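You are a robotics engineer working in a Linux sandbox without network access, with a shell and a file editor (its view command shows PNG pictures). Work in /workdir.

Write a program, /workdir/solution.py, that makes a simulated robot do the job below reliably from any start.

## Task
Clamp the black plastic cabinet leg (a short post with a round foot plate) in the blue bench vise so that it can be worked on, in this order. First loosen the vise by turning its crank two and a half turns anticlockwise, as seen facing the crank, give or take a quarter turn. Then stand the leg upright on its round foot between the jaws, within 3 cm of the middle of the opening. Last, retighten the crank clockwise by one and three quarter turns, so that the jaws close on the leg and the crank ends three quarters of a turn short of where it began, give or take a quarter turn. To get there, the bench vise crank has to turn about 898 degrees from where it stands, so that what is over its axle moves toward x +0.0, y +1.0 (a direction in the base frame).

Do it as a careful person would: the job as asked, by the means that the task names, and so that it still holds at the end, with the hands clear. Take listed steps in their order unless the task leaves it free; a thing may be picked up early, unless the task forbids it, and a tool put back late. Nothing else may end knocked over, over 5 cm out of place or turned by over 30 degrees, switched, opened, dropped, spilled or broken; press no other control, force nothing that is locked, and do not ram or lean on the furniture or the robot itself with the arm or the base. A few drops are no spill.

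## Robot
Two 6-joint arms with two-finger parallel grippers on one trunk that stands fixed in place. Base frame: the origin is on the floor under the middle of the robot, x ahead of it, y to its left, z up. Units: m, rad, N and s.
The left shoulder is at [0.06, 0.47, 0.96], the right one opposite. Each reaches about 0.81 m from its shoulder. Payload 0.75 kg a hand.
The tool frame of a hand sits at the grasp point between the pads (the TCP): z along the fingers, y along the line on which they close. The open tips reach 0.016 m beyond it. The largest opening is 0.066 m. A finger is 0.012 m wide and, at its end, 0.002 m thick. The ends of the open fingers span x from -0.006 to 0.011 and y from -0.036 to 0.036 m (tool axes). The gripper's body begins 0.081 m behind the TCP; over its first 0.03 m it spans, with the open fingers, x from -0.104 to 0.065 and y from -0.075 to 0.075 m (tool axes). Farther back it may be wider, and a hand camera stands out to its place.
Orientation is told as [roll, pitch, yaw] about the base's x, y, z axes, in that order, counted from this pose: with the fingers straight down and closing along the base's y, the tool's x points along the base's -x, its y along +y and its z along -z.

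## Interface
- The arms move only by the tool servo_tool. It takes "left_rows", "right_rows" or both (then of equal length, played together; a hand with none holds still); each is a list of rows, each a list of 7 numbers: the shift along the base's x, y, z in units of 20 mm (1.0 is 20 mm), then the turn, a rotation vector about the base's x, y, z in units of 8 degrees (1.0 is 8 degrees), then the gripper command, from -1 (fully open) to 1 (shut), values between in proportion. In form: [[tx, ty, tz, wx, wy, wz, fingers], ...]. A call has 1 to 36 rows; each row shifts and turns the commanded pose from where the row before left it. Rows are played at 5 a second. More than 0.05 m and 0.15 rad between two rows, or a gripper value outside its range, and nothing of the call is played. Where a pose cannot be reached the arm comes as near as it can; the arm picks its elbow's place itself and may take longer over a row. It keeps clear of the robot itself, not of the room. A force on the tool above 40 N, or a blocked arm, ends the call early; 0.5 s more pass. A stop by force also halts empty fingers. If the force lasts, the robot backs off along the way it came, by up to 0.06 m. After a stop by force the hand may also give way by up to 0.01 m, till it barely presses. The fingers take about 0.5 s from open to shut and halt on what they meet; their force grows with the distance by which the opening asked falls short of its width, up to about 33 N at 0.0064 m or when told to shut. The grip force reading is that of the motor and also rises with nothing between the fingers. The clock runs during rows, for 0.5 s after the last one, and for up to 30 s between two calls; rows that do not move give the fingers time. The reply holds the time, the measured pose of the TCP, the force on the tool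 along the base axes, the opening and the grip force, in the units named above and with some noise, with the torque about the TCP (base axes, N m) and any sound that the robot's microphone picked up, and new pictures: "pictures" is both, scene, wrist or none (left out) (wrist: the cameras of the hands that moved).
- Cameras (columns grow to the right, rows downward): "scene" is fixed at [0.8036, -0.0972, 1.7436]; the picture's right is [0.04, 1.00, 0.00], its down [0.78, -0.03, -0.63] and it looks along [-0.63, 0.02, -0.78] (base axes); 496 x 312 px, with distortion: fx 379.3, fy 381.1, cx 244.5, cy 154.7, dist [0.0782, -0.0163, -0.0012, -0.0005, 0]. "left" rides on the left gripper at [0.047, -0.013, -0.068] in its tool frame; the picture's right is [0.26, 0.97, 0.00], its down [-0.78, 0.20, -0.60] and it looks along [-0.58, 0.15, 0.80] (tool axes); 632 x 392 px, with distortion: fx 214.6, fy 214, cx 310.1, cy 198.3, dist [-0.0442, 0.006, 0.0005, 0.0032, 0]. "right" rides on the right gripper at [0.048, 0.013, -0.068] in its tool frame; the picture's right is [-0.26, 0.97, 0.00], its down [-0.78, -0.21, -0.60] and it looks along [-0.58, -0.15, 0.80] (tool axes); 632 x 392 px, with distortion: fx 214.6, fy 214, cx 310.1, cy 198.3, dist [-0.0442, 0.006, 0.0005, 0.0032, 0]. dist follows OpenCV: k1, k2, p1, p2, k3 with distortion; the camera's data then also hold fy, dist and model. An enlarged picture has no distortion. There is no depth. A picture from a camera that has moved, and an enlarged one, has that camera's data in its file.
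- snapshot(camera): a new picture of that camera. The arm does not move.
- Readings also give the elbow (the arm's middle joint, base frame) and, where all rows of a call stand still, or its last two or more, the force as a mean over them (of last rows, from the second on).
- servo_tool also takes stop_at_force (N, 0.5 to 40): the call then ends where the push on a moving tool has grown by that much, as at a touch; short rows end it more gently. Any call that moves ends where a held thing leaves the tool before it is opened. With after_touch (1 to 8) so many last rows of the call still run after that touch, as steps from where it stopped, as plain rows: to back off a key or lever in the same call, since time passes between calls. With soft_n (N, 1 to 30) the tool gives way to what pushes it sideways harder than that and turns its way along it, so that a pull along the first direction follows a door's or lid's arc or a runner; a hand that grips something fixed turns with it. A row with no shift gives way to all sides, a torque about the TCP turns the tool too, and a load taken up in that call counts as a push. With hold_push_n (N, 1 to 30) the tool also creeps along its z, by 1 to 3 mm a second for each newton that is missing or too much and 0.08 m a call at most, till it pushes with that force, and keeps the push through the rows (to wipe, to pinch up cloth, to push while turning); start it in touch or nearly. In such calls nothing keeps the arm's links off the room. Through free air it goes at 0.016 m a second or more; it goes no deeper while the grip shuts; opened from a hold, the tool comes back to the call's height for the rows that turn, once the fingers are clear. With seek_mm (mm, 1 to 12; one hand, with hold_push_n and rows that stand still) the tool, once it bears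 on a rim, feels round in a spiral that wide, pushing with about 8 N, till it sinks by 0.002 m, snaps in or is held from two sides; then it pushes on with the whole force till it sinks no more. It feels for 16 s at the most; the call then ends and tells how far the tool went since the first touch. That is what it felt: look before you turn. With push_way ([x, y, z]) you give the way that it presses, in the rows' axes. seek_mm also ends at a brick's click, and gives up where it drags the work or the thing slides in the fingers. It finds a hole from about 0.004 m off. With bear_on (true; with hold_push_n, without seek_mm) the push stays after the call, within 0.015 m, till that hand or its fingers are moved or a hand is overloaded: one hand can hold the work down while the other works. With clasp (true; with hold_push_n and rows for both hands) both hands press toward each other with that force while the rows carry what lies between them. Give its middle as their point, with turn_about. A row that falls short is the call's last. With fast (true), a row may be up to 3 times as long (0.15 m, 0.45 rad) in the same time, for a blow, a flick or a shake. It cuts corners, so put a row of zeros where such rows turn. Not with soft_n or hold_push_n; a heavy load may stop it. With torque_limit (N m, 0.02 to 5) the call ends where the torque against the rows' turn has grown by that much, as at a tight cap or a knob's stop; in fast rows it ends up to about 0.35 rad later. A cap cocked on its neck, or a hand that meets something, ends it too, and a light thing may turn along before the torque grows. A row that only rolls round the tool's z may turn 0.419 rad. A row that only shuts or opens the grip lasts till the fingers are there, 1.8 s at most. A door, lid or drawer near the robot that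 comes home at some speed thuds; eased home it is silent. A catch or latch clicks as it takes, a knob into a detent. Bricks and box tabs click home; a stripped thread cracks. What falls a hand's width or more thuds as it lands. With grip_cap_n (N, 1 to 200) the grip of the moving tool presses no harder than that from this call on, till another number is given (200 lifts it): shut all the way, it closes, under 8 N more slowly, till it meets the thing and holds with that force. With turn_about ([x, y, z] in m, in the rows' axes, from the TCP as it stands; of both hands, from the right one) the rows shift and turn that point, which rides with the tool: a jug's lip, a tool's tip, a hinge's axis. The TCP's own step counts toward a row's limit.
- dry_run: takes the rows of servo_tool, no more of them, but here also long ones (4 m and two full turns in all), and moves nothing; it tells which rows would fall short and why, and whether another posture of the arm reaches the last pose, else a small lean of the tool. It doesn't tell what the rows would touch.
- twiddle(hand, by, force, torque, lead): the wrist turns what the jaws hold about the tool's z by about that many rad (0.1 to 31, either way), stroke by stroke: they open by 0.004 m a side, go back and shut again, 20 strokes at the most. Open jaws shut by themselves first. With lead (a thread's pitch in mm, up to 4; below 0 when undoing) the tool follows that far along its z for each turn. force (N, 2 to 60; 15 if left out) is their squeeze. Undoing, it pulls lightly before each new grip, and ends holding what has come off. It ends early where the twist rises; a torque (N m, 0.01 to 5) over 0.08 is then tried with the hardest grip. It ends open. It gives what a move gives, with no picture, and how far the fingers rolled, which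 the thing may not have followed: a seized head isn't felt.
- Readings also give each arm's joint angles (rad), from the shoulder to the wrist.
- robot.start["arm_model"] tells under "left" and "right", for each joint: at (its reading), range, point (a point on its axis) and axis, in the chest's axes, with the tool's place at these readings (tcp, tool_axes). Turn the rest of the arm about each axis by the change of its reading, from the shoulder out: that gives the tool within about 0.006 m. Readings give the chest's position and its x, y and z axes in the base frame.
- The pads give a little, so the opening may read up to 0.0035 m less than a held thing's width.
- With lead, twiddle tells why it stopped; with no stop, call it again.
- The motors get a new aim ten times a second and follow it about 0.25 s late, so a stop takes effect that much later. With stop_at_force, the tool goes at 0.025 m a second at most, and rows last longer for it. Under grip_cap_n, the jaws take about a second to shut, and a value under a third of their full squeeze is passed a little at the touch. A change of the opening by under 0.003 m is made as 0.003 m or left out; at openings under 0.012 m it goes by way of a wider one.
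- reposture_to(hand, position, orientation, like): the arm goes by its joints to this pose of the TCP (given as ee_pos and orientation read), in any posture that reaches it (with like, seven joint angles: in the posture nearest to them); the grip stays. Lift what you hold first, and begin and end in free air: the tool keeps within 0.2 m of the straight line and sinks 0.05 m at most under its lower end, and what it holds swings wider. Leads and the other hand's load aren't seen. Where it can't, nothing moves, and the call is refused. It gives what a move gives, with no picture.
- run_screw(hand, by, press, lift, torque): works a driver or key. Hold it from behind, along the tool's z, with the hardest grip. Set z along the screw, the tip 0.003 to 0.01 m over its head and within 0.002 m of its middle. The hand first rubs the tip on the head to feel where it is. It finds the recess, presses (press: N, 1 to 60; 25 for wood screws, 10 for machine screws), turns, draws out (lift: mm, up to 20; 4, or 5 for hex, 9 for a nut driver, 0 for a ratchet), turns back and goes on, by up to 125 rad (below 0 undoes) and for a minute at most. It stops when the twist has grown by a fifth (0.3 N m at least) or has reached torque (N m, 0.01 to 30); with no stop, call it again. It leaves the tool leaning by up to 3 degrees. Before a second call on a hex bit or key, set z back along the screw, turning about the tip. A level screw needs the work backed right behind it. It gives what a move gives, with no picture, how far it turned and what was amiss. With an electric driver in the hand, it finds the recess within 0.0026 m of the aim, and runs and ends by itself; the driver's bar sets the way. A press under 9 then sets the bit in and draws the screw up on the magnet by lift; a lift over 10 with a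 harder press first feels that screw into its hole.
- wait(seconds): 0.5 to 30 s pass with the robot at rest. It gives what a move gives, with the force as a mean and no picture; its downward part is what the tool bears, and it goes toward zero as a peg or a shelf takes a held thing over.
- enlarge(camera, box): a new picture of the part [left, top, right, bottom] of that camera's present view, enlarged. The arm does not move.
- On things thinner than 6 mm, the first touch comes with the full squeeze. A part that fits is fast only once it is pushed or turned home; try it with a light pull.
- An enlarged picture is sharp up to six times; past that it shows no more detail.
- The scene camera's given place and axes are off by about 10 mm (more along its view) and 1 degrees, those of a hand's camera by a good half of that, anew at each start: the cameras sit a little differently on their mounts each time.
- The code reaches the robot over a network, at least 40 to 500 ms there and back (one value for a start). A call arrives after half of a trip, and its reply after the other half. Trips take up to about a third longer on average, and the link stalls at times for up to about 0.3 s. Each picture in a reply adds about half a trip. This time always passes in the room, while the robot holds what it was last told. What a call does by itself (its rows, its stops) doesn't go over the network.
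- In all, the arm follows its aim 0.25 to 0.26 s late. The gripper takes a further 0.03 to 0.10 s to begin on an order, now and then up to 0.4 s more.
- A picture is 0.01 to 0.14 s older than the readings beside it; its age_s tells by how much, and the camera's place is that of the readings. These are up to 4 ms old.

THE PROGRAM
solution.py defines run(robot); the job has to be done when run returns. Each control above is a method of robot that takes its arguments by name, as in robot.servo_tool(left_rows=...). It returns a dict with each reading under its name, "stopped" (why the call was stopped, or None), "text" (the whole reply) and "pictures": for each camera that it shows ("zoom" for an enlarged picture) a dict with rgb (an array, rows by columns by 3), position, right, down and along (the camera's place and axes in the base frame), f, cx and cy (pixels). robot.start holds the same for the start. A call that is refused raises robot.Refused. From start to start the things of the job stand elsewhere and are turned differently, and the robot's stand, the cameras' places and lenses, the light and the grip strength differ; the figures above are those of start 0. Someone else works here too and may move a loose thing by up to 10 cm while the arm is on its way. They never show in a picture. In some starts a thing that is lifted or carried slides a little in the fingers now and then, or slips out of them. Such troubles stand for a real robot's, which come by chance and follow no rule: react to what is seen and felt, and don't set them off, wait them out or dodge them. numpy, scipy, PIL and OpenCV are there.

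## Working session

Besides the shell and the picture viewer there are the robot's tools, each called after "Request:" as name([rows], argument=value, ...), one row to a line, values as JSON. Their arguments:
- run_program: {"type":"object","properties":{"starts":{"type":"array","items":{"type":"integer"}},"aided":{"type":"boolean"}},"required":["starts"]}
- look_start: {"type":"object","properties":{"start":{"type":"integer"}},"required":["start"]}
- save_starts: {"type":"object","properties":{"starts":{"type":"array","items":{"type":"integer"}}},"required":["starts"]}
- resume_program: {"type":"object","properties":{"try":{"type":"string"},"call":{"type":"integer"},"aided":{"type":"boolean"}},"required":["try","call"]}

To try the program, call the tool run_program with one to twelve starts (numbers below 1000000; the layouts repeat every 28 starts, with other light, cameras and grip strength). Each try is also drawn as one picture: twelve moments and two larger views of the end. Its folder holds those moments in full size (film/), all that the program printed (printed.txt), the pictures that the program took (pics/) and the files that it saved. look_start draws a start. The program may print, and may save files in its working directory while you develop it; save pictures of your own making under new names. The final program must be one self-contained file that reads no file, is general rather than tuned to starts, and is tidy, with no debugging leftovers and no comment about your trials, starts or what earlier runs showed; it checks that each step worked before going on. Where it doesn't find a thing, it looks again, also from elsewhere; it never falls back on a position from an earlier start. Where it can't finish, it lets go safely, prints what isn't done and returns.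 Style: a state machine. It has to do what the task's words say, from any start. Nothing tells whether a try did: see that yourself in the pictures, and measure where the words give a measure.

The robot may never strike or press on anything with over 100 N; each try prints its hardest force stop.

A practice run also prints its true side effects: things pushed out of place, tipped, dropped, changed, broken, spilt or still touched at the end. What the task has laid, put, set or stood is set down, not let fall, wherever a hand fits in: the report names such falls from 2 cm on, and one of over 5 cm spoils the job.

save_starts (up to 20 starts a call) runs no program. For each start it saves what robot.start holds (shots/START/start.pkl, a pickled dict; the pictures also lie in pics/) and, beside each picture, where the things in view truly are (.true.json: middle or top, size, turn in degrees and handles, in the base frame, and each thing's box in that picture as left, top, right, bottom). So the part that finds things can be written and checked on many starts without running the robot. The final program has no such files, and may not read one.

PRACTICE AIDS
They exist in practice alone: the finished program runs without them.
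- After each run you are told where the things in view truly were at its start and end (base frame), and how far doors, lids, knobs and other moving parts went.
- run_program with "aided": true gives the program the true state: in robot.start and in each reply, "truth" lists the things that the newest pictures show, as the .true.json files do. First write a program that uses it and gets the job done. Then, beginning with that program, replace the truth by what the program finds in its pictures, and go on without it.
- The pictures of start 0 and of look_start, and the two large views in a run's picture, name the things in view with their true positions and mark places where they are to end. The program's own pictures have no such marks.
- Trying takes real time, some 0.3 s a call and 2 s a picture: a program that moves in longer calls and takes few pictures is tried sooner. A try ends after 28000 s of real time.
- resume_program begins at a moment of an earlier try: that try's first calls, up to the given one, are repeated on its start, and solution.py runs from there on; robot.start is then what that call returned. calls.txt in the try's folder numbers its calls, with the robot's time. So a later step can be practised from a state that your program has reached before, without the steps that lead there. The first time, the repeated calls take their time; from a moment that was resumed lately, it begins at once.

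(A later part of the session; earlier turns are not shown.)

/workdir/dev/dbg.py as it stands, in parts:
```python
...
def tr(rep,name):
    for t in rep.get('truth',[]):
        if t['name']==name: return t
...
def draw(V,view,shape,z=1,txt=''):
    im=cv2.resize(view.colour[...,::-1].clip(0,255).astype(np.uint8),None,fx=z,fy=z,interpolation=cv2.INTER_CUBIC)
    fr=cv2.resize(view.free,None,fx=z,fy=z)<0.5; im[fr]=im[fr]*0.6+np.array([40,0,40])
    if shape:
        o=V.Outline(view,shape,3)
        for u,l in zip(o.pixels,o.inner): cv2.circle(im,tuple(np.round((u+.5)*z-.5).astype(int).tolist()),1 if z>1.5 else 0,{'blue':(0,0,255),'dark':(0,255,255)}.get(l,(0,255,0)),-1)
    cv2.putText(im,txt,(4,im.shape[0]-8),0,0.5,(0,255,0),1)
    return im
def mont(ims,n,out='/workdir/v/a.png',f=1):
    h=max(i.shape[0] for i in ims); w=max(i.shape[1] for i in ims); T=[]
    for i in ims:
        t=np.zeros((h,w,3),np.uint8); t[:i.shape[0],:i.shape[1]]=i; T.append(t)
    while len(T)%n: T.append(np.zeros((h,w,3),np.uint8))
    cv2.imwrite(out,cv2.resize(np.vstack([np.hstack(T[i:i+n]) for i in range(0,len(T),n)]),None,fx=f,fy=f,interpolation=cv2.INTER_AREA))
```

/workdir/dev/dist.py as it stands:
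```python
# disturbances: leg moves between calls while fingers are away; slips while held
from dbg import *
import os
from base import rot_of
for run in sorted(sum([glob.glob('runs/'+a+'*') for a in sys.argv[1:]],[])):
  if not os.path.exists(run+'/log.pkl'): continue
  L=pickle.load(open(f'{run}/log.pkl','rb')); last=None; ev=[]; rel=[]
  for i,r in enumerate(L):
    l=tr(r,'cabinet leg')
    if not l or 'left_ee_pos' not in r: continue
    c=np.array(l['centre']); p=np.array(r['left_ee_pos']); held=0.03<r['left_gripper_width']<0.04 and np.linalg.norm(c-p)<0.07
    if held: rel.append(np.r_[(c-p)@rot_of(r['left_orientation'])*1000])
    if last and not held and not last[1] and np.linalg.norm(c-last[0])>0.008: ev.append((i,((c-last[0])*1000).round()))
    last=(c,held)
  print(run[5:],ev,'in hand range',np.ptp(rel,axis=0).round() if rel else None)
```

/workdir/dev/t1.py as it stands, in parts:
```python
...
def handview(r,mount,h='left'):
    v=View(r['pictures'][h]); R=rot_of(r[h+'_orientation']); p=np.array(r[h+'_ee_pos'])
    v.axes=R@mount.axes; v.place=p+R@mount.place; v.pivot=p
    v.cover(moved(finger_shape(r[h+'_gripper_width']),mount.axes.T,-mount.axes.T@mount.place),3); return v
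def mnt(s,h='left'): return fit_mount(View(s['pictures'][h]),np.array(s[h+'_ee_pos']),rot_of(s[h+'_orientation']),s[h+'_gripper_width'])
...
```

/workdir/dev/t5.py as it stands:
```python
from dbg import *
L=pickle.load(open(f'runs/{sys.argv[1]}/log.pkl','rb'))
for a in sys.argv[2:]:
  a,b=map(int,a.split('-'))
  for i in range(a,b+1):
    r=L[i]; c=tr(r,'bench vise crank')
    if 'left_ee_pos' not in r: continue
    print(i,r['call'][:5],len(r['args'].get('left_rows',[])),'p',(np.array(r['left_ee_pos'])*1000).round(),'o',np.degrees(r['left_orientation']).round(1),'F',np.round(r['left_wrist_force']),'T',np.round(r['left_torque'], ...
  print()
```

```bash
cd /workdir/dev; cat p1_vision.py p2_find.py
```

```text
"""Loosen a bench vise, stand a cabinet leg between its jaws and retighten it.

The vise, the leg and the fingers are known shapes. Their outlines are fitted to the
pictures, which tells where the fingertips truly are relative to the work.
Units are metres and radians unless a name says otherwise.
"""
import contextlib
import itertools
from collections import Counter, namedtuple

import cv2
import numpy as np
from scipy.spatial import ConvexHull
from scipy.spatial.transform import Rotation

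DEG = np.pi / 180
TURN = 2 * np.pi
X, Y, Z = np.eye(3)

# The vise's frame lies on the bench under the middle of the fixed jaw's face, with x along
# the screw, away from the crank. Crank angles count from straight up, anticlockwise as seen
# facing the crank.
BENCH_Z = 0.88
SLIDE_TOP = 0.060
JAW_TOP = 0.110
AXLE_HEIGHT = 0.050
CRANK_RADIUS = 0.080
CRANK_FACE = -0.180          # the crank arm's outer face, from the moving jaw's face
HANDLE_RADIUS = 0.0118
SCREW_LEAD = 0.006

LEG_HEIGHT = 0.095
FOOT_RADIUS = 0.0245
LYING_LEAN = 94 * DEG        # the foot is wider than the head


# ------------------------------------------------------------------------------- geometry

def rot(vector):
    return Rotation.from_rotvec(vector).as_matrix()


def rotvec(matrix):
    return Rotation.from_matrix(matrix).as_rotvec()


def unit(vector):
    return vector / np.linalg.norm(vector)


def wrap(angle):
    return (angle + np.pi) % TURN - np.pi


def grid(*axes):
    return np.array(list(itertools.product(*axes)), float)


def span(half, step):
    return np.arange(-half, half + step / 2, step)


# --------------------------------------------------------------------------------- shapes
# A shape is a list of convex parts. The kind of a part says how its edge looks.

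Part = namedtuple("Part", "kind points")


def block(x0, x1, half_width, z0, z1, rounding=0.0):
    """A box, symmetric in y, with rounded edges; the sizes are in millimetres."""
    r = rounding
    corners = grid((x0 + r, x1 - r), (r - half_width, half_width - r), (z0 + r, z1 - r))
    if r:
        fan = np.array([unit(d) for d in grid(*[range(4)] * 3) if d.sum() == 3])
        corners = (corners[:, None] + r * grid(*[(-1, 1)] * 3)[:, None] * fan).reshape(-1, 3)
    return corners / 1000


def turned(profile, axis=2, sides=20):
    """A solid of revolution from (place along the axis, radius) pairs in millimetres."""
    a = np.arange(sides) * TURN / sides
    rings = [np.c_[r * np.cos(a), r * np.sin(a), np.full(sides, h)] for h, r in profile]
    return np.roll(np.vstack(rings), axis + 1, axis=1) / 1000


def moved(shape, rotation=np.eye(3), shift=np.zeros(3)):
    return [Part(kind, points @ rotation.T + shift) for kind, points in shape]


VISE_BODY = [
    Part("blue", block(-129.4, 70.6, 79.7, 0, 19.8, 5.8)),
    Part("blue", block(-119.2, 10, 34.6, 0, 60.3, 3.8)),
    Part("blue", block(1, 50.4, 64.6, 60, 110, 9.4)),
    Part("blue", block(5, 51, 41.6, 0, 80, 12.4)),
    Part("steel", block(0, 7.3, 65.3, 88.4, 110.4)),
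    Part("steel", block(16, 49.3, 39.5, 100, 110.6)),
] + [Part("steel", turned([(12, 7), (24.7, 7)], sides=8) + [x, y, 0])
     for x in (-0.1044, 0.0455) for y in (-0.06, 0.06)]
VISE_JAW = [
    Part("blue", block(-35, -1, 64.5, 60, 110, 9)),
    Part("blue", block(-70, -10, 29.4, 45, 89.6, 16.3)),
    Part("steel", block(-7.3, 0, 65.3, 88.4, 110.4)),
]
CRANK = [
    Part("plain", turned([(-160, 9.5), (-40, 9.5)], axis=0)),
    Part("steel", turned([(-181.8, 13.9), (-157.5, 13.9)], axis=0)),
    Part("steel", block(-179.8, -171, 8.7, -19.5, 89.5)),
    Part("dark", turned([(-249.8, 11.8), (-179.8, 11.8)], axis=0) + CRANK_RADIUS * Z),
]
LEG = [
    Part("dark", turned([(0, 25.9), (7.8, 25.9), (16, 14)])),
    Part("dark", turned([(5, 11.8), (80, 11.8)])),
    Part("dark", turned([(74, 19.9), (95, 19.9)])),
]
FINGER = [
    Part("dark", np.array([[8.5, -0.5, 15], [8.5, 1.3, 15], [-1.1, -0.7, 14.7], [-1.1, 1.1, 14.7],
                           [18.5, -0.4, -34.5], [18.5, 22.2, -34.5],
                           [-25, 5.9, -52.1], [-25, 28.5, -52.1]]) / 1000),
    Part("dark", turned([(2.4, 9.8), (24.7, 9.8)], axis=1) + [0.0174, 0, -0.0494]),
    Part("plain", block(-20, 19, 12, -64, -50) + 0.014 * Y),
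]


def vise_shape(gap, angle):
    crank = moved(CRANK, rot(-angle * X), AXLE_HEIGHT * Z)
    return VISE_BODY + moved(VISE_JAW + crank, shift=-gap * X)


def finger_shape(opening):
    """Both fingers in the tool frame."""
    finger = moved(FINGER, shift=opening / 2 * Y)
    return finger + moved(finger, np.diag([1, -1, 1]))


# ------------------------------------------------------------------------------- pictures

class View:
    """An undistorted picture, with the pose of its camera in the base frame."""

    def __init__(self, picture):
        self.focal = np.array([picture["f"], picture.get("fy", picture["f"])])
        self.centre = np.array([picture["cx"], picture["cy"]])
        rgb = np.ascontiguousarray(picture["rgb"])
        if picture.get("dist") is not None:
            matrix = np.eye(3)
            matrix[:2] = np.c_[np.diag(self.focal), self.centre]
            rgb = cv2.undistort(rgb, matrix, np.array(picture["dist"], float))
        self.colour = cv2.GaussianBlur(rgb.astype(np.float32), (0, 0), 0.6)
        self.free = np.zeros(rgb.shape[:2], np.float32)
        self.free[4:-4, 4:-4] = 1
        axes = np.stack([picture["right"], picture["down"], picture["along"]], 1)
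        self.axes = rot(rotvec(axes))
        self.place = np.array(picture["position"], float)
        self.pivot = self.place

    def project(self, points):
        return points[..., :2] / np.maximum(points[..., 2:], 0.002) * self.focal + self.centre

    def rays(self, pixels):
        return np.c_[(pixels - self.centre) / self.focal, np.ones(len(pixels))]

    def relative(self, shape, origin, error=np.zeros(3)):
        """A shape at origin in camera axes, if the camera is truly turned by error."""
        turn = rot(error)
        axes, place = turn @ self.axes, self.pivot + turn @ (self.place - self.pivot)
        return moved(shape, axes.T, axes.T @ (origin - place))

    def cover(self, shape, margin):
        """Leave out the pixels that a shape, given in camera axes, hides."""
        mask = np.zeros(self.free.shape, np.uint8)
        for _, points in shape:
            cv2.fillConvexPoly(mask, cv2.convexHull(self.project(points).astype(np.int32)), 1)
        self.free[cv2.dilate(mask, np.ones((2 * margin + 1,) * 2, np.uint8)) > 0] = 0


def sample(image, pixels):
    if not pixels.size:
        return np.zeros(pixels.shape[:-1] + image.shape[2:])
    pixels = np.clip(pixels, -10, 5000).astype(np.float32)
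    return cv2.remap(image, pixels[..., 0], pixels[..., 1], cv2.INTER_LINEAR)


def bluer(inside, outside):
    """From -1 to 1: how much bluer one colour is than another. Grey is bluer than wood."""
    a, b = ((c[..., 2] - c[..., 0]) / (c[..., 2] + c[..., 0] + 20) for c in (inside, outside))
    return np.clip((a - b) / 0.17, -1, 1)


def darker(inside, outside):
    a, b = inside.sum(-1), outside.sum(-1)
    return np.clip((b - a) / (a + b + 60) / 0.22, -1, 1)


def first_hit(solids, rays):
    """For each ray from the camera, the number of the first solid that it meets, or -1."""
    nearest, index = np.full(len(rays), np.inf), np.full(len(rays), -1)
    for i, planes in enumerate(solids):
        slope = rays @ planes[:, :3].T + 1e-12
        depth = -planes[:, 3] / slope
        enter = np.where(slope < 0, depth, -np.inf).max(1)
        leave = np.where(slope > 0, depth, np.inf).min(1)
        hit = (enter < leave) & (enter > 0) & (enter < nearest)
        nearest[hit], index[hit] = enter[hit], i
    return index


class Outline:
    """Points along those edges of a shape that show against something of another kind."""

    def __init__(self, view, shape, step=4.0, clearance=2.0):
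        rows, first = [np.zeros((0, 8))], 0
        for i, (kind, points) in enumerate(shape):
            if kind != "plain" and points[:, 2].min() > 0.004:
                pixels = view.project(points)
                a = ConvexHull(pixels).vertices
                b = np.roll(a, -1)
                edge = pixels[b] - pixels[a]
                length = np.linalg.norm(edge, axis=1)
                ends = np.r_[0, np.cumsum(length)]
                along = np.arange(step / 2, ends[-1], step)
                k = np.searchsorted(ends, along) - 1
                t = (along - ends[k]) / length[k]
                near, far = t * points[a[k], 2], (1 - t) * points[b[k], 2]
                rows.append(np.c_[np.full(len(k), i), first + a[k], first + b[k], near / (near + far),
                                  pixels[a[k]] + t[:, None] * edge[k],
                                  edge[k, ::-1] * [1, -1] / length[k, None]])
            first += len(points)
        rows = np.vstack(rows)
        size = np.array(view.free.shape[::-1])
        rows = rows[(abs(rows[:, 4:6] - size / 2) < size).all(1)]
        solids = [ConvexHull(points).equations for _, points in shape]
        inner = first_hit(solids, view.rays(rows[:, 4:6] - 0.3 * rows[:, 6:]))
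        outer = first_hit(solids, view.rays(rows[:, 4:6] + clearance * rows[:, 6:]))
        kinds = np.array([kind for kind, _ in shape] + ["none"])
        keep = (inner == rows[:, 0]) & (kinds[inner] != kinds[outer]) & (kinds[outer] != "plain")
        rows = rows[keep]
        self.part, self.a, self.b = rows[:, :3].astype(int).T
        self.t, self.pixels, self.normals = rows[:, 3:4], rows[:, 4:6], rows[:, 6:]
        self.inner, self.outer = kinds[inner[keep]], kinds[outer[keep]]

    def points(self, shape):
        corners = np.vstack([points for _, points in shape])
        return corners[self.a] * (1 - self.t) + corners[self.b] * self.t

    def slopes(self, build, state, which):
        """How the points move with each of the named numbers of the state."""
        points = self.points(build(state))
        return points, np.array([(self.points(build(state + 1e-5 * d)) - points) / 1e-5
                                 for d in np.eye(len(state))[which]])

    def contrast(self, inside, outside):
        """From -1 to 1: how well the colours on both sides suit each edge (the last axis)."""
        blue, dark = bluer(inside, outside), darker(inside, outside)
        unlike = abs(outside - inside).sum(-1) / ((outside + inside).sum(-1) + 60) / 0.3
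        score = np.where(self.inner == "blue", blue, np.minimum(unlike, 1))
        score = np.where(self.outer == "blue", -blue, score)
        dark = np.where(self.outer == "blue", np.maximum(dark, -blue), dark)
        return np.where(self.inner == "dark", dark, score)


def sweep(view, build, state, which, shifts, blur=2.0, step=6.0):
    """Try many shifts of some numbers of the state; return the best state and its score."""
    outline = Outline(view, build(state), step, 2 * blur)
    if len(outline.t) < 8:
        return state, 0.0
    points, slopes = outline.slopes(build, state, which)
    pixels = view.project(points + np.tensordot(shifts, slopes, 1))
    colour = cv2.GaussianBlur(view.colour, (0, 0), blur)
    side = 1.3 * blur * outline.normals
    free = sample(view.free, pixels - side) * sample(view.free, pixels + side)
    score = outline.contrast(sample(colour, pixels - side), sample(colour, pixels + side))
    scores = (score * free).sum(1) / np.maximum(free.sum(1), 0.6 * len(points))
    best = state.copy()
    best[which] += shifts[scores.argmax()]
    return best, scores.max()


def nearest_edges(view, outline, reach):
    """Along each normal: the distance to the most fitting edge, and a weight for it."""
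    s = span(reach + 2, 0.5)
    pixels = outline.pixels + s[:, None, None] * outline.normals
    colour, free = sample(view.colour, pixels), sample(view.free, pixels) > 0.99
    slope = np.linalg.norm(colour[5:-3] - colour[3:-5], axis=2)
    suits = outline.contrast(colour[:-8], colour[8:]).clip(0, 1) * (free[:-8] & free[8:])
    s = s[4:-4]
    score = np.sqrt(slope) * suits * np.exp(-0.5 * (s[:, None] / reach) ** 2)
    j, n = score[1:-1].argmax(0) + 1, np.arange(len(outline.t))
    for _ in range(3):
        j = j + (slope[j + 1, n] > slope[j, n]) - (slope[j - 1, n] > slope[j, n])
        j = j.clip(1, len(s) - 2)
    before, peak, after = slope[j - 1, n], slope[j, n], slope[j + 1, n]
    fine = (0.5 * (before - after) / np.minimum(before - 2 * peak + after, -1e-6)).clip(-1, 1)
    return s[j] + 0.5 * fine, suits[j, n] * (peak / 10).clip(0, 1), free[len(free) // 2]


class Fit(namedtuple("Fit", "state sigma part hits")):
    """A fitted state, its uncertainty, and which outline points lie on an edge."""

    def support(self, parts=None, least=25):
        hits = self.hits if parts is None else self.hits[np.isin(self.part, parts)]
        return hits.sum() / max(len(hits), least)


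def refine(view, build, state, prior, sigma, reaches=(8, 6, 4, 3, 2)):
    """Pull the outline of build(state) onto the picture's edges. Sigma 0 holds a number."""
    state, sigma = np.array(state, float), np.array(sigma, float)
    which = np.flatnonzero(sigma)
    stiffness, left = np.diag(sigma[which] ** -2.0), sigma.copy()
    for reach in reaches:
        outline = Outline(view, build(state))
        if len(outline.t) < 8:
            return Fit(state, sigma, np.zeros(0, int), np.zeros(0, bool))
        distance, weight, free = nearest_edges(view, outline, reach)
        points, slopes = outline.slopes(build, state, which)
        flow = (view.project(points + 1e-5 * slopes) - view.project(points)) / 1e-5
        jacobian = (flow * outline.normals).sum(-1).T
        change = np.zeros(len(which))
        for _ in range(6):
            miss = distance - jacobian @ change
            w = 0.3 * weight / (1 + (miss / (0.35 * reach)) ** 2) ** 2
            normal = jacobian.T @ (jacobian * w[:, None]) + stiffness
            pull = jacobian.T @ (w * distance) + stiffness @ (prior - state)[which]
            change = np.linalg.solve(normal, pull)
        state[which] += change
        left[which] = np.sqrt(np.diag(np.linalg.inv(normal)))
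    hits = (abs(miss) < 1.2) & (weight > 0.25)
    return Fit(state, left, outline.part[free], hits[free])


# ------------------------------------------------------------------------- finding things
# A fitted state begins with the thing's origin and the turn by which the camera's true axes
# differ from those read. For a hand camera that turn is about the TCP, so the origin is the
# reading at which the fingertips would truly meet it.

ORIGIN, ERROR = slice(0, 3), slice(3, 6)
YAW, GAP, ANGLE = 6, 7, 8
LEAN = slice(6, 8)
BENCH_AREA = ((0.25, 0.85), (-0.6, 0.6))
VISE_PARTS = range(len(VISE_BODY + VISE_JAW))
LEG_PARTS = range(len(LEG))
CRANK_PARTS = range(len(VISE_PARTS) + 2, len(VISE_PARTS) + len(CRANK))
CRANK_ANGLES = np.arange(-180, 180, 4) * DEG

Mount = namedtuple("Mount", "axes place")


def fit_mount(view, tcp, tool_axes, opening):
    """Where the hand camera really sits in the tool frame, from how the fingers show."""
    axes, place = tool_axes.T @ view.axes, tool_axes.T @ (view.place - tcp)

    def build(state):
        true_axes = rot(state[ERROR]) @ axes
        return moved(finger_shape(opening), true_axes.T, -true_axes.T @ (place + state[ORIGIN]))

    shifts = grid(*[span(0.018, 0.002)] * 3)
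    state, _ = sweep(view, build, np.zeros(6), [0, 1, 2], shifts, blur=4, step=12)
    fit = refine(view, build, state, np.zeros(6), [0.006] * 3 + [0.005] * 3, (12, 8, 6, 4, 3, 2))
    return Mount(rot(fit.state[ERROR]) @ axes, place + fit.state[ORIGIN]), fit.support()


def vise_builder(view, parts=slice(None)):
    def build(state):
        shape = moved(vise_shape(state[GAP], state[ANGLE])[parts], rot(state[YAW] * Z))
        return view.relative(shape, state[ORIGIN], state[ERROR])
    return build


def leg_axes(state):
    """The leg's frame, with z from the foot to the head; LEAN is its turn from upright."""
    return rot(np.r_[state[LEAN], 0])


def is_standing(state):
    return np.linalg.norm(state[LEAN]) < 15 * DEG


def turn_onto(start, end):
    """The rotation vector of the shortest turn from one direction onto another."""
    return np.cross(start, end) / np.sinc(np.arccos(np.clip(start @ end, -0.999, 1)) / np.pi)


def leg_builder(view, vise=None):
    """The leg alone, or together with the vise that may hide part of it."""
    others = [] if vise is None else vise_builder(view, slice(len(VISE_PARTS)))(vise)
    return lambda state: view.relative(moved(LEG, leg_axes(state)), state[ORIGIN], state[ERROR]) + others


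def around(spot, half):
    return [(middle - half, middle + half) for middle in spot[:2]]


def scan_bench(view, build, states, size, count, area):
    """The best few places on the bench for a thing about that size, posed like one of states."""
    found = []
    (x0, x1), (y0, y1) = area
    for x, y in grid(np.arange(x0 + 0.05, x1, 0.1), np.arange(y0 + 0.05, y1, 0.1)):
        middle = (np.array([x, y, BENCH_Z]) - view.place) @ view.axes
        pixel = view.project(middle) / view.free.shape[::-1]
        if middle[2] < 0.08 or abs(pixel - 0.5).max() > 0.6:
            continue
        blur = np.clip(0.004 * view.focal[0] / middle[2], 1.2, 4.0)
        shifts = grid(*[span(0.06, size / 20)] * 2)
        for state in states:
            found.append(sweep(view, build, np.r_[x, y, state[2:]], [0, 1], shifts, blur, 2 * blur))
    found.sort(key=lambda item: -item[1])
    best = []
    for state, _ in found:
        if all(np.linalg.norm(state[:2] - other[:2]) > size / 3 for other in best):
            best.append(state)
    return best[:count]


def scan_for_vise(view, error_sigma, area):
    """The vise in that area of the bench, or None."""
    build = vise_builder(view, slice(len(VISE_PARTS)))
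    guess = np.r_[0, 0, BENCH_Z, np.zeros(4), 0.05, 0]
    sigma = [0.03, 0.03, 0.012] + [error_sigma] * 3 + [0.3, 0.02, 0]
    fits = []
    for state in scan_bench(view, build, [guess], 0.16, 3, area):
        shifts = grid(span(0.015, 0.005), span(0.015, 0.005), span(0.02, 0.01), span(0.3, 0.1))
        best, _ = sweep(view, build, state, [0, 1, 2, YAW], shifts)
        fits.append(refine(view, build, best, state, sigma, (10, 8, 6, 4, 3, 2, 2)))
    best = max(fits, key=lambda fit: fit.support(least=90), default=None)
    return best if best and best.support(least=90) > 0.5 else None


def track_vise(view, state, slack, gap_slack=0.002, angle_slack=0.0):
    """Refit the vise in a hand camera's picture; slack is how far off its origin may be."""
    parts = slice(None) if angle_slack else slice(len(VISE_PARTS))
    build = vise_builder(view, parts)
    sigma = [slack] * 3 + [3 * DEG] * 3 + [0, gap_slack, angle_slack]
    distance = np.linalg.norm(state[ORIGIN] + JAW_TOP * Z - view.place)
    blur = np.clip(0.3 * slack * view.focal[0] / distance, 2.5, 5)
    shifts = grid(*[span(2, 0.5)] * 3) * slack
    best, _ = sweep(view, build, state, [0, 1, 2], shifts, blur, 10)
    best, _ = sweep(view, build, best, [3, 4, 5], grid(*[span(4 * DEG, DEG)] * 3), blur, 10)
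    best, _ = sweep(view, build, best, [GAP], span(2, 0.2)[:, None] * gap_slack)
    if angle_slack:
        best, _ = sweep(view, build, best, [ANGLE], span(3, 0.2)[:, None] * angle_slack, 2.5)
    fits = [refine(view, build, start, state, sigma, (14, 10, 7, 5, 3, 2, 2))
            for start in (state, best)]
    return max(fits, key=lambda fit: fit.hits.sum())


def crank_scores(view, state):
    """How well the crank's outline suits the picture at each of CRANK_ANGLES."""
    build = vise_builder(view, slice(CRANK_PARTS[0] - 1, None))
    colour = cv2.GaussianBlur(view.colour, (0, 0), 1.5)
    nudges = grid(*[span(3, 1.5)] * 2)[:, None]
    scores = []
    for angle in CRANK_ANGLES:
        outline = Outline(view, build(np.r_[state[:ANGLE], angle]))
        inside, outside = (outline.pixels + nudges + side * outline.normals for side in (-2.5, 2.5))
        sides = sample(colour, inside), sample(colour, outside)
        score = np.where(outline.inner == "dark", (darker(*sides) + bluer(*sides)) / 2, bluer(*sides))
        free = sample(view.free, inside) * sample(view.free, outside) * (outline.part > 0)
        scores.append(((score * free).sum(1) / (free.sum(1) + 20)).max())
    return np.array(scores)


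def track_leg(view, guesses, sigma, vise=None):
    """Refit the leg near the first guess or a better one; sigma is how far off a guess may be."""
    distance = np.linalg.norm(guesses[0][ORIGIN] - view.place)
    blur = np.clip(0.003 * view.focal[0] / distance, 1.2, 4)
    shifts = grid(*[span(2.5, 0.25) * s for s in sigma[:2]], span(2, 1) * sigma[2])
    swept = [sweep(view, leg_builder(view), guess, [0, 1, 2], shifts, blur, 2 * blur) for guess in guesses]
    best = np.argsort([-score for _, score in swept])[:2]
    reaches = np.maximum(blur * np.array([3, 2, 1.5, 1, 0.5]), 2)
    fits = [refine(view, leg_builder(view, vise), start, prior, sigma, reaches)
            for start, prior in [(guesses[0], guesses[0])] + [(swept[i][0], guesses[i]) for i in best]]
    return max(fits, key=lambda fit: fit.support(LEG_PARTS))


def scan_for_leg(view, area, level, error, vise=None):
    """The leg, standing or else lying on something at that level, or None."""
    standing = [np.r_[0, 0, level, error, 0, 0]]
    lying = [np.r_[0, 0, level + FOOT_RADIUS, error, LYING_LEAN * np.cos(a), LYING_LEAN * np.sin(a)]
             for a in np.arange(18) * TURN / 18]
    best, needed = None, 0.7
    for guesses, lean_sigma in ((standing, 0), (lying, 0.1)):
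        for state in scan_bench(view, leg_builder(view), guesses, 0.06, 4, area):
            fit = track_leg(view, [state], [0.006] * 3 + [DEG] * 3 + [lean_sigma] * 2, vise)
            if fit.support(LEG_PARTS) > needed:
                best, needed = fit, fit.support(LEG_PARTS)
        if needed > 0.87:
            break
        needed += 0.04 * bool(best)
    return best
```

```bash
cd /workdir; python3 dev/t5.py 023_start62 205-237; python3 dev/dist.py 023; python3 - <<'E'
import sys; sys.path.insert(0,'dev')
from dbg import *
L=pickle.load(open('runs/023_start62/log.pkl','rb'))
for i in range(205,238):
    r=L[i]; l=tr(r,'cabinet leg')
    if r['call']=='dry_run': continue
    print(i, r['call'], l and (l['centre'],l['tilt'],l['yaw']), r.get('stopped'), r['args'].get('grip_cap_n'), r.get('left_finger_force'))
print(L[235]['text'])
E
```

```text
205 servo 2 p [368.  50. 961.] o [  1.4 -20.7 -38.6] F [-3.  6. -4.] T [-0.3 -0.1 -0. ] w 66.0 (763, array([151., 304., 989.])) [57. 21.  0. 83. -9. 57. 22.]
206 servo 3 p [370.  48. 963.] o [  1.  -21.4 -38.3] F [ 4. -6. -1.] T [0.3 0.2 0.1] w 66.0 (763, array([151., 304., 989.])) [57. 21.  0. 83. -9. 57. 22.]
207 servo 3 p [370.  47. 964.] o [  0.9 -21.7 -38.3] F [  6. -12.  -2.] T [0.2 0.1 0. ] w 66.0 (763, array([151., 304., 989.])) [57. 21.  0. 83. -9. 56. 22.]
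208 servo 3 p [370.  48. 966.] o [  0.9 -21.8 -38.2] F [  8. -11.  -3.] T [-0.3 -0.2 -0. ] w 66.0 (763, array([151., 304., 989.])) [57. 21.  0. 83. -9. 57. 22.]
209 servo 5 p [370.  48. 967.] o [  0.8 -21.9 -38.1] F [  7. -10.   0.] T [-0.2 -0.2 -0. ] w 36.0 (763, array([151., 304., 989.])) [57. 21.  0. 83. -9. 57. 22.]
210 servo 4 p [369.  48. 984.] o [  1.1 -21.1 -38.2] F [-0. -1. -9.] T [-0.2 -0.2 -0. ] w 36.0 (763, array([151., 304., 989.])) [57. 20.  0. 80. -9. 61. 21.]
211 servo 2 p [369.  48. 985.] o [  1.1 -21.1 -38.2] F [ 1. -1. -9.] T [-0.2 -0.3 -0. ] w 36.0 (763, array([151., 304., 989.])) [57. 20.  0. 79. -9. 61. 21.]
213 servo 7 p [ 370.   48. 1100.] o [  0.6 -22.7 -37.9] F [ -8.  12. -10.] T [-0.2 -0.2  0. ] w 36.0 (763, array([151., 304., 989.])) [57. 20.  0. 59. -8. 81. 19.]
214 servo 12 p [ 398.  281. 1099.] o [ -0.4 -19.5 -88.9] F [15. -6.  5.] T [ 0.  -0.3  0.1] w 36.0 (763, array([151., 304., 989.])) [ 20.   0.   0.  84.  18.  89. -69.]
215 servo 2 p [ 398.  282. 1099.] o [ -0.5 -19.6 -88.9] F [14. -6.  3.] T [ 0.  -0.3  0.2] w 36.0 (763, array([151., 304., 989.])) [ 20.   0.   0.  84.  18.  89. -69.]
217 servo 4 p [ 400.  283. 1094.] o [  1.1 -18.5 -89.3] F [16. -4.  7.] T [ 0.   0.3 -0.1] w 36.0 (763, array([151., 304., 989.])) [ 20.  -0.   0.  86.  17.  87. -69.]
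218 servo 3 p [ 399.  282. 1092.] o [  1.2 -18.1 -89.4] F [16. -4.  6.] T [ 0.   0.3 -0.1] w 36.0 (763, array([151., 304., 989.])) [ 21.  -0.   0.  86.  16.  87. -68.]
219 servo 2 p [ 399.  282. 1092.] o [  1.2 -18.1 -89.4] F [15. -4.  6.] T [ 0.   0.3 -0.1] w 36.0 (763, array([151., 304., 989.])) [ 21.  -0.   0.  86.  16.  87. -68.]
221 servo 5 p [ 398.  272. 1084.] o [  1.8 -18.5 -89.2] F [14. -4.  6.] T [ 0.   0.3 -0.1] w 36.0 (763, array([151., 304., 989.])) [ 22.  -0.   0.  88.  16.  84. -67.]
222 servo 3 p [ 398.  271. 1085.] o [  1.7 -18.7 -89.1] F [-2. -0. -4.] T [ 0.  -0.3  0.1] w 36.0 (763, array([151., 304., 989.])) [ 22.  -0.   0.  88.  17.  84. -67.]
223 servo 3 p [ 398.  272. 1087.] o [  1.6 -18.7 -89.2] F [-12.   3. -10.] T [-0.2 -0.2  0.1] w 36.0 (763, array([151., 304., 989.])) [ 22.  -0.   0.  87.  17.  84. -67.]
224 servo 3 p [ 399.  272. 1087.] o [  1.9 -18.9 -89.3] F [-4.  0.  1.] T [ 0.1  0.3 -0.1] w 36.0 (763, array([151., 304., 989.])) [ 22.  -0.   0.  87.  17.  84. -67.]
225 servo 3 p [ 401.  272. 1082.] o [  1.2 -18.5 -89.1] F [-11.   5.  -6.] T [-0.2 -0.2  0.1] w 36.0 (763, array([151., 304., 989.])) [ 22.   0.   0.  87.  17.  84. -68.]
226 servo 2 p [ 401.  272. 1082.] o [  1.3 -18.5 -89.1] F [-10.   3.  -6.] T [-0.2 -0.2  0.1] w 36.0 (763, array([151., 304., 989.])) [ 22.   1.   0.  87.  17.  84. -68.]
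228 servo 7 p [ 404.  260. 1055.] o [ -0.3 -31.  -88.7] F [16. -5.  3.] T [ 0.2  0.2 -0.2] w 36.0 (763, array([151., 304., 989.])) [ 17.   0.   0.  96.  30.  75. -77.]
229 servo 4 p [ 402.  260. 1062.] o [  0.6 -31.7 -89.3] F [10. -3. -1.] T [-0.  -0.1  0. ] w 36.0 (763, array([151., 304., 989.])) [ 17.  -1.   0.  96.  31.  75. -77.]
230 servo 3 p [ 401.  260. 1066.] o [  1.1 -31.8 -89.5] F [15. -5.  4.] T [ 0.1  0.1 -0. ] w 36.0 (763, array([151., 304., 989.])) [ 17.  -1.   0.  96.  31.  75. -77.]
231 servo 3 p [ 400.  260. 1064.] o [  1.  -31.7 -89.6] F [14. -5.  3.] T [ 0.2  0.3 -0.1] w 36.0 (763, array([151., 304., 989.])) [ 17.  -1.   0.  97.  31.  75. -78.]
232 servo 2 p [ 400.  260. 1063.] o [  1.  -31.8 -89.6] F [14. -5.  4.] T [ 0.2  0.2 -0.2] w 36.0 (763, array([151., 304., 989.])) [ 17.  -1.   0.  97.  31.  75. -78.]
234 servo 2 p [ 399.  260. 1076.] o [  0.6 -31.9 -89.3] F [ 1. -2. -9.] T [-0.2 -0.2  0.2] w 36.0 (763, array([151., 304., 989.])) [ 17.  -1.   0.  94.  31.  77. -76.]
235 servo 12 p [ 309.  175. 1091.] o [  1.7 -31.5 -90. ] F [-0.  1. -1.] T [ 0. -0.  0.] w 0.0 (763, array([151., 304., 989.])) [ 38. -10.   0. 100.  25.  69. -56.]
236 servo 2 p [ 309.  175. 1092.] o [  1.7 -31.5 -90.1] F [-0. -0. -0.] T [ 0.1  0.  -0. ] w 65.7 (763, array([151., 304., 989.])) [ 38. -10.   0. 100.  25.  69. -56.]

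023_start61 [] in hand range [15. 17. 13.]
023_start62 [(236, array([-85., -26.,  -1.])), (239, array([-265.,  -59., -882.]))] in hand range [ 4.  7. 12.]
023_start66 [] in hand range [1. 2. 5.]
023_start83 [] in hand range [4. 3. 3.]
205 servo_tool ([0.372, 0.055, 0.927], 0, -15.0) None None 0.0
206 servo_tool ([0.372, 0.055, 0.927], 0, -15.0) None None 0.1
207 servo_tool ([0.372, 0.055, 0.927], 0, -15.0) None None 0.0
208 servo_tool ([0.372, 0.055, 0.927], 0, -15.0) None None 0.0
209 servo_tool ([0.372, 0.055, 0.928], 0, -15.0) None 200 33.1
210 servo_tool ([0.371, 0.056, 0.946], 1, -16.0) None None 32.9
211 servo_tool ([0.371, 0.056, 0.947], 1, -16.0) None None 33.1
213 servo_tool ([0.372, 0.054, 1.061], 1, -16.0) None None 33.4
214 servo_tool ([0.398, 0.284, 1.059], 2, -68.0) None None 32.7
215 servo_tool ([0.398, 0.285, 1.06], 2, -68.0) None None 32.9
217 servo_tool ([0.401, 0.286, 1.054], 0, -68.0) None None 33.0
218 servo_tool ([0.4, 0.285, 1.053], 1, -68.0) None None 33.0
219 servo_tool ([0.4, 0.285, 1.053], 1, -68.0) None None 33.2
221 servo_tool ([0.4, 0.275, 1.038], 1, -68.0) None None 32.5
222 servo_tool ([0.399, 0.274, 1.038], 1, -68.0) None None 32.7
223 servo_tool ([0.399, 0.275, 1.04], 1, -68.0) None None 33.0
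224 servo_tool ([0.4, 0.275, 1.04], 1, -68.0) None None 32.7
225 servo_tool ([0.401, 0.275, 1.035], 0, -68.0) None None 32.8
226 servo_tool ([0.402, 0.275, 1.035], 0, -68.0) None None 33.2
228 servo_tool ([0.405, 0.252, 1.01], 13, -67.0) None None 33.2
229 servo_tool ([0.403, 0.251, 1.018], 14, -67.0) None None 33.1
230 servo_tool ([0.402, 0.251, 1.021], 14, -67.0) None None 33.2
231 servo_tool ([0.402, 0.251, 1.019], 14, -67.0) None None 32.2
232 servo_tool ([0.401, 0.252, 1.019], 14, -67.0) None None 32.7
234 servo_tool ([0.401, 0.251, 1.031], 14, -67.0) None None 33.6
235 servo_tool ([0.375, 0.439, 0.904], 93, 10.0) stopped in row 6 (left hand): the held thing left the tool; the commanded pose is now the measured one None 24.1
236 servo_tool ([0.29, 0.413, 0.903], 94, -158.0) None 200 0.1
237 snapshot ([0.282, 0.409, 0.903], 93, -159.0) None None None
clock: 386.6
left_ee_pos: [0.3086, 0.1749, 1.0914]
left_orientation: [0.029, -0.55, -1.571]
left_wrist_force: [-0.5, 0.6, -0.8]
left_torque: [0.04, -0.02, 0.0]
left_gripper_width: 0.0
left_finger_force: 24.1
left_joint angles: [0.667, -0.166, 0.0, 1.751, 0.433, 1.208, -0.983]
left_elbow: [0.0668, 0.4641, 1.266]
right_ee_pos: [0.3001, -0.4693, 1.1583]
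right_orientation: [0.005, 0.007, 0.0]
right_wrist_force: [-0.2, 1.3, 0.2]
right_torque: [0.0, -0.01, -0.01]
right_gripper_width: 0.066
right_finger_force: 0.1
right_joint angles: [-0.002, -0.337, 0.0, 1.585, 0.005, 1.901, -0.002]
right_elbow: [0.0169, -0.4698, 1.263]
left joints allow a turn about the tool's z of: [1.92, -4.014]
chest position: [-0.0001, 0.0001, 0.9601]
chest axes: [[1.0, 0.0, 0.0], [0.0, 1.0, 0.0], [0.0, 0.0, 1.0]]
stopped in row 6 (left hand): the held thing left the tool; the commanded pose is now the measured one
```

```bash
cd /workdir; cat dev/t1.py dev/dbg.py dev/mk.sh dev/dist.py dev/x3.py; grep -n "foot\|held\|gate\|down" runs/023_start61/out.txt
```

```text
from dbg import *
import types,time
V=types.ModuleType('V'); exec(open('dev/p1_vision.py').read()+open('dev/p2_find.py').read(),V.__dict__); globals().update({k:v for k,v in V.__dict__.items() if k[0]!='_'})
from base import rot_of
def handview(r,mount,h='left'):
    v=View(r['pictures'][h]); R=rot_of(r[h+'_orientation']); p=np.array(r[h+'_ee_pos'])
    v.axes=R@mount.axes; v.place=p+R@mount.place; v.pivot=p
    v.cover(moved(finger_shape(r[h+'_gripper_width']),mount.axes.T,-mount.axes.T@mount.place),3); return v
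def mnt(s,h='left'): return fit_mount(View(s['pictures'][h]),np.array(s[h+'_ee_pos']),rot_of(s[h+'_orientation']),s[h+'_gripper_width'])
def fmt(f,O): return 'None' if f is None else f"{((f.state[:3]-O)*1000).round(0)} e{np.degrees(f.state[3:6]).round(1)} yaw {np.degrees(f.state[6]):.1f} gap {f.state[7]*1000:.1f} sup {f.support(least=90):.2f} n {len(f.hits)}"
if __name__=='__main__':
  for i in range(int(sys.argv[1]),int(sys.argv[2])):
    s=shot(i); O=np.array(tr(s,'bench vise throat')['top'])+[0.0495,0,-0.06]; t=time.time()
    m,sup=mnt(s); f1=scan_for_vise(View(s['pictures']['scene']),1*DEG); f2=scan_for_vise(handview(s,m),3*DEG)
    print(i,fmt(f1,O),'|',fmt(f2,O),round(time.time()-t))
import sys,pickle,json,glob; sys.path.insert(0,'/workdir/dev')
import numpy as np,cv2
np.set_printoptions(suppress=True,linewidth=200)
def tr(rep,name):
    for t in rep.get('truth',[]):
        if t['name']==name: return t
def shot(i):
    s=pickle.load(open(f'/workdir/shots/{i}/start.pkl','rb')); s['truth']=json.load(open(f'/workdir/shots/{i}/pics/000_scene.true.json'))['things']; return s
def draw(V,view,shape,z=1,txt=''):
    im=cv2.resize(view.colour[...,::-1].clip(0,255).astype(np.uint8),None,fx=z,fy=z,interpolation=cv2.INTER_CUBIC)
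    fr=cv2.resize(view.free,None,fx=z,fy=z)<0.5; im[fr]=im[fr]*0.6+np.array([40,0,40])
    if shape:
        o=V.Outline(view,shape,3)
        for u,l in zip(o.pixels,o.inner): cv2.circle(im,tuple(np.round((u+.5)*z-.5).astype(int).tolist()),1 if z>1.5 else 0,{'blue':(0,0,255),'dark':(0,255,255)}.get(l,(0,255,0)),-1)
    cv2.putText(im,txt,(4,im.shape[0]-8),0,0.5,(0,255,0),1)
    return im
def mont(ims,n,out='/workdir/v/a.png',f=1):
    h=max(i.shape[0] for i in ims); w=max(i.shape[1] for i in ims); T=[]
    for i in ims:
        t=np.zeros((h,w,3),np.uint8); t[:i.shape[0],:i.shape[1]]=i; T.append(t)
    while len(T)%n: T.append(np.zeros((h,w,3),np.uint8))
    cv2.imwrite(out,cv2.resize(np.vstack([np.hstack(T[i:i+n]) for i in range(0,len(T),n)]),None,fx=f,fy=f,interpolation=cv2.INTER_AREA))
#!/bin/bash
# mk.sh dev | final
cd /workdir
if [ "$1" = final ]; then cat dev/p1_vision.py dev/p2_find.py dev/p3_arm.py dev/p4_job.py | grep -v '#DEV$' > solution.py
else cat dev/p1_vision.py dev/p2_find.py dev/p3_arm.py dev/p4_job.py $2 dev/hook.py > solution.py; fi
python -c "import solution"; rm -rf __pycache__; wc -l solution.py
# disturbances: leg moves between calls while fingers are away; slips while held
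from dbg import *
import os
from base import rot_of
for run in sorted(sum([glob.glob('runs/'+a+'*') for a in sys.argv[1:]],[])):
  if not os.path.exists(run+'/log.pkl'): continue
  L=pickle.load(open(f'{run}/log.pkl','rb')); last=None; ev=[]; rel=[]
  for i,r in enumerate(L):
    l=tr(r,'cabinet leg')
    if not l or 'left_ee_pos' not in r: continue
    c=np.array(l['centre']); p=np.array(r['left_ee_pos']); held=0.03<r['left_gripper_width']<0.04 and np.linalg.norm(c-p)<0.07
    if held: rel.append(np.r_[(c-p)@rot_of(r['left_orientation'])*1000])
    if last and not held and not last[1] and np.linalg.norm(c-last[0])>0.008: ev.append((i,((c-last[0])*1000).round()))
    last=(c,held)
  print(run[5:],ev,'in hand range',np.ptp(rel,axis=0).round() if rel else None)

def _exp(self):
    self.calibrate(); self.find_vise(); self.vise[GAP]=0.0425; self.vise[ANGLE]=-138*DEG; self.find_leg()
    arm=self.arm; self.slot_heading=lambda: -np.pi/2
    heading, roomy = self.plan_grasp()
    arm.travel(backed(self.grasp_pose(heading), 0.11), SAFE_Z)
    self.approach_leg(heading, (0.045, 0, 0))
    heading = self.narrowest_heading(heading)
    arm.settle(self.grasp_pose(heading), 0.002)
    def rep(s):
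        l=last_truth('cabinet leg'); note(s, l['centre'], l['tilt'], arm.opening*1000, float(arm.reading('finger_force')), arm.pose.place*1000)
    note('MARK', self.tilt/DEG, heading/DEG)
    p0=self.grasp_pose(heading)
    for f in (2,1):
        arm.settle(p0,0.002)
        arm.grip(SHUT,f); arm.follow([arm.aim]*8,pictures='wrist'); rep(f'grip {f}')
        a0=arm.aim
        arm.move(raised(a0,0.04),0.007,pictures='wrist'); rep('lift')
        up=arm.aim
        for d in (20,40):
            arm.move(Pose(up.place, up.axes@rot(-d*DEG*Y)),pictures='wrist'); rep(f'tilt {d} {np.degrees(np.arccos(-arm.pose.axes[2,2])):.0f}')
        arm.move(up,pictures='wrist'); rep('back')
        arm.move(a0,0.007,pictures='wrist'); rep('down'); arm.grip(OPEN)
Job.run=_exp
131:[197]  leg held [8.2 8.9 4.3] e [ 1.4 -4.1 -1.6] lean [-0.2 -0.5] sup 0.92 114 ([0.554, -0.037, 0.942], 1)
133:[200] gate 0.04 [ 0.5 -7.  -1.8] [ 0.   0.  29.5] true [ -34.5 -202.    65.5] tilt 2 yaw 8.0 w 36.0 F [ -6.   3. -10.]
135:[202]  leg held [ 3.1  7.4 12.8] e [ 4.9 -2.3  1.6] lean [3.6 3.3] sup 0.93 113 ([0.552, 0.238, 1.069], 5)
136:[203] foot [-7.2 42.  85.1] [3.6 3.3] true [ 1.5 38.  81.5] tilt 5 yaw 25.0 w 36.0 F [-27.   1. -10.]
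138:[208]  leg held [ 3.9  8.5 13.8] e [ 4.8 -1.2 -0.1] lean [-0.8  1.4] sup 0.89 113 ([0.555, 0.234, 1.048], 2)
139:[209] foot [ 1.9 33.6 61.7] [-0.8  1.4] true [ 4.5 34.  60.5] tilt 2 yaw 21.0 w 36.0 F [-9.  1. -3.]
141:[212]  leg held [ 4.   8.1 13.1] e [ 4.4 -1.1 -0.8] lean [0.2 0. ] sup 0.90 114 ([0.551, 0.224, 1.043], 0)
142:[213] foot [-0.3 25.1 56.1] [0.2 0. ] true [-0.5 24.  55.5] tilt 0 yaw 23.0 w 36.0 F [21. -2.  3.]
144:[219]  leg held [ 5.   7.6 13.3] e [ 4.5 -1.1 -1. ] lean [-0.3 -0.5] sup 0.96 114 ([0.55, 0.213, 1.024], 1)
145:[220] foot [-0.5 13.  36.6] [-0.3 -0.5] true [-0.5 14.  36.5] tilt 1 yaw 23.0 w 36.0 F [ 6. -2.  2.]
147:[223]  leg held [ 6.   7.  14.2] e [ 4.4 -1.2 -1.5] lean [-0.4  0. ] sup 0.91 114 ([0.55, 0.206, 0.994], 0)
148:[224] foot [-0.7  5.5  7. ] [-0.4  0. ] true [-0.5  6.   6.5] tilt 0 yaw 23.0 w 36.0 F [2. 1. 4.]
149:[225] down [-0.4  1.9 -0. ] [-0.2 -0. ] true [-0.5  2.   0.5] tilt 0 yaw 23.0 w 36.0 F [5. 0. 7.]
```

```bash
cd /workdir; export OMP_NUM_THREADS=1 OPENBLAS_NUM_THREADS=1; cat > dev/t10.py <<'E'
from t1 import *
L=pickle.load(open(f'runs/{sys.argv[1]}/log.pkl','rb'))
m,_=mnt(L[0]); ims=[]
for i in map(int,sys.argv[2:]):
    v=handview(L[i],m); ims.append(draw(V,v,None,1.3,str(i)))
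mont(ims,2)
E
python3 dev/t10.py 023_start62 211 219 226 232
```

```text
(no output)
```

View /workdir/v/a.png

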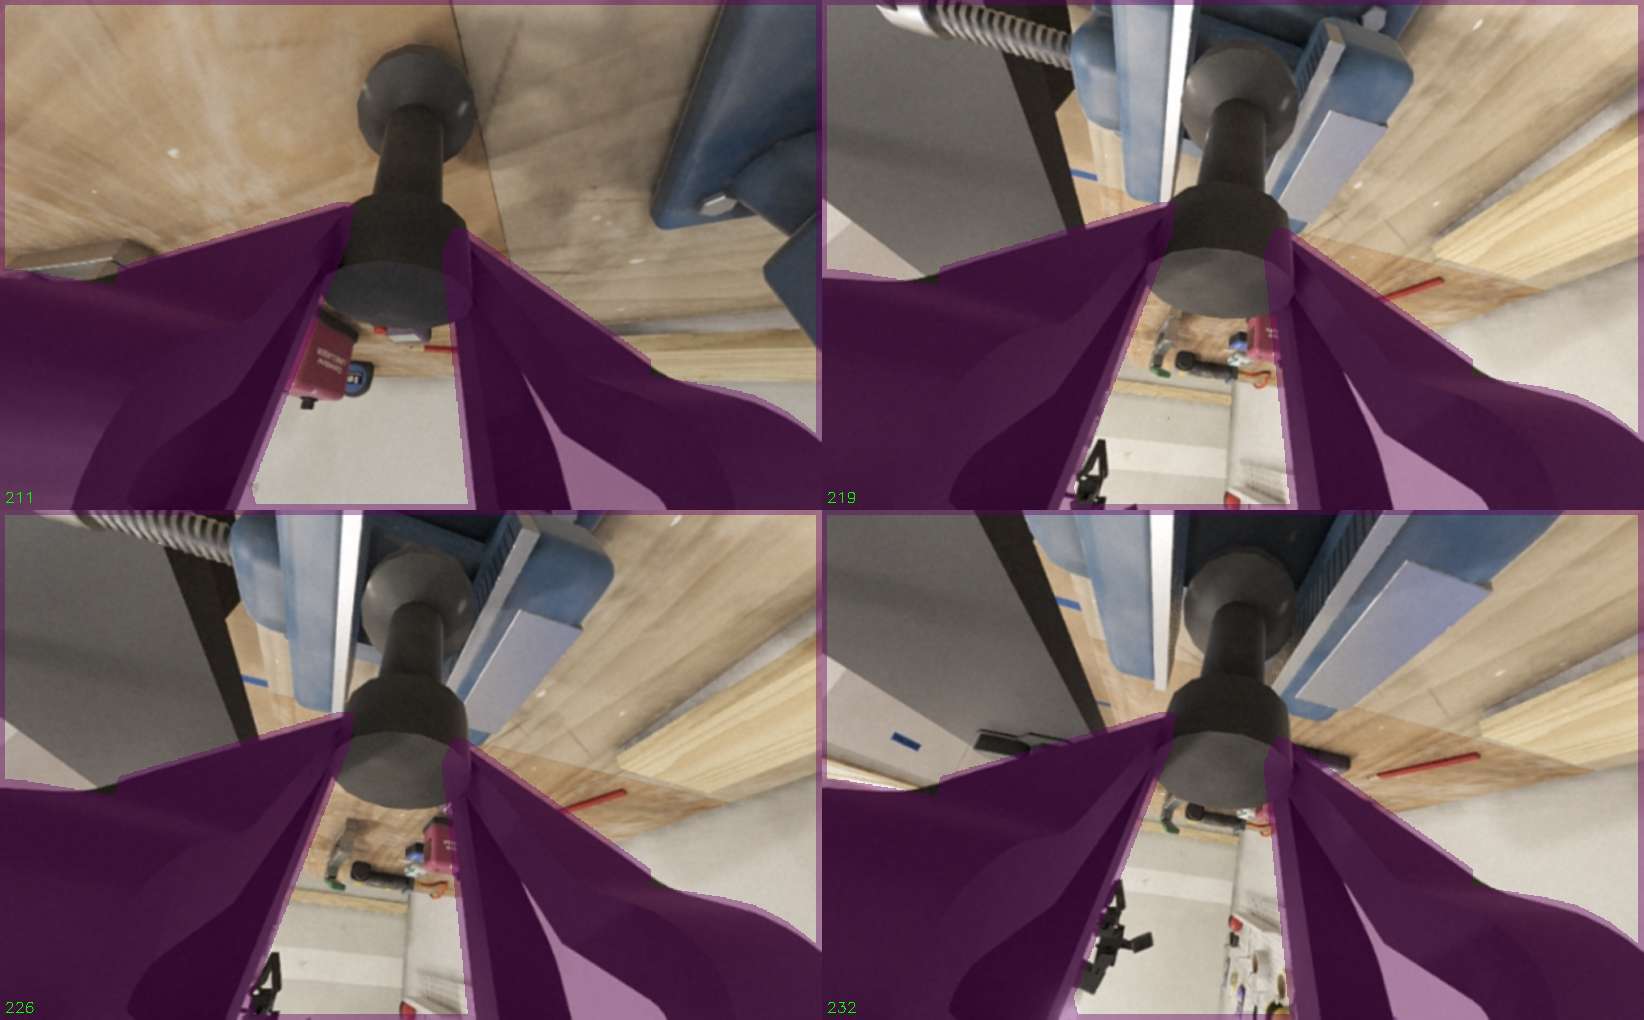

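```bash
cd /workdir; export OMP_NUM_THREADS=1 OPENBLAS_NUM_THREADS=1; cat > dev/dist2.py <<'E'
# jumps of the held leg relative to the hand between consecutive calls
from dbg import *
import os
from base import rot_of
for run in sorted(sum([glob.glob('runs/'+a+'*') for a in sys.argv[1:]],[])):
  if not os.path.exists(run+'/log.pkl'): continue
  L=pickle.load(open(f'{run}/log.pkl','rb')); last=None; ev=[]; t=[]
  for i,r in enumerate(L):
    l=tr(r,'cabinet leg')
    if not l or 'left_ee_pos' not in r: continue
    c=np.array(l['centre']); p=np.array(r['left_ee_pos']); held=0.03<r['left_gripper_width']<0.04 and np.linalg.norm(c-p)<0.075 and c[2]>0.935
    if held:
        t.append(r['clock'])
        if last is not None:
            d=(c-p)-(last[0]-last[1])
            if abs(d[2])>0.004: ev.append((i,round(d[2]*1000),round(np.linalg.norm(p-last[1])*1000)))
    last=(c,p) if held else None
  if t: print(run[5:],round(t[-1]-t[0]),ev)
E
python3 dev/dist2.py 01 02; du -sh runs; df -h /workdir | tail -1
```

```text
010_start8 23 []
012_start26 70 []
012_start6 39 []
013_start12 56 []
013_start17 46 []
013_start2 48 [(79, -7, 191)]
013_start26 52 []
013_start6 43 []
014_start12 50 []
014_start17 52 []
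014_start27 41 []
014_start6 40 []
015_start27 52 []
015_start6 37 [(164, -6, 20)]
016_start27 42 []
016_start41 44 [(132, -6, 210)]
016_start42 46 []
016_start6 40 []
017_start27 40 []
017_start43 48 []
017_start44 47 []
017_start6 39 []
018_start27 45 []
018_start45 59 []
018_start46 50 []
018_start47 43 [(185, -6, 28)]
018_start48 56 []
018_start6 35 []
019_start6 4 [(47, -8, 14)]
020_start6 21 [(39, 6, 2), (40, -8, 14), (48, 7, 2), (49, -6, 14)]
021_start49 48 []
021_start50 50 [(178, 7, 228)]
021_start52 44 []
021_start53 5 []
021_start56 43 []
021_start57 35 [(178, -14, 221)]
021_start60 43 []
021_start61 40 [(170, -15, 231)]
021_start66 51 []
021_start67 56 [(163, -5, 210)]
021_start69 42 []
021_start70 48 []
022_start61 47 [(208, -9, 231)]
022_start62 42 []
022_start66 41 []
023_start61 42 [(201, -9, 241)]
023_start62 34 [(221, -7, 13)]
023_start66 47 []
023_start83 44 []
2.3G	runs
/dev/vda        252G  4.6G   77G   6% /
```

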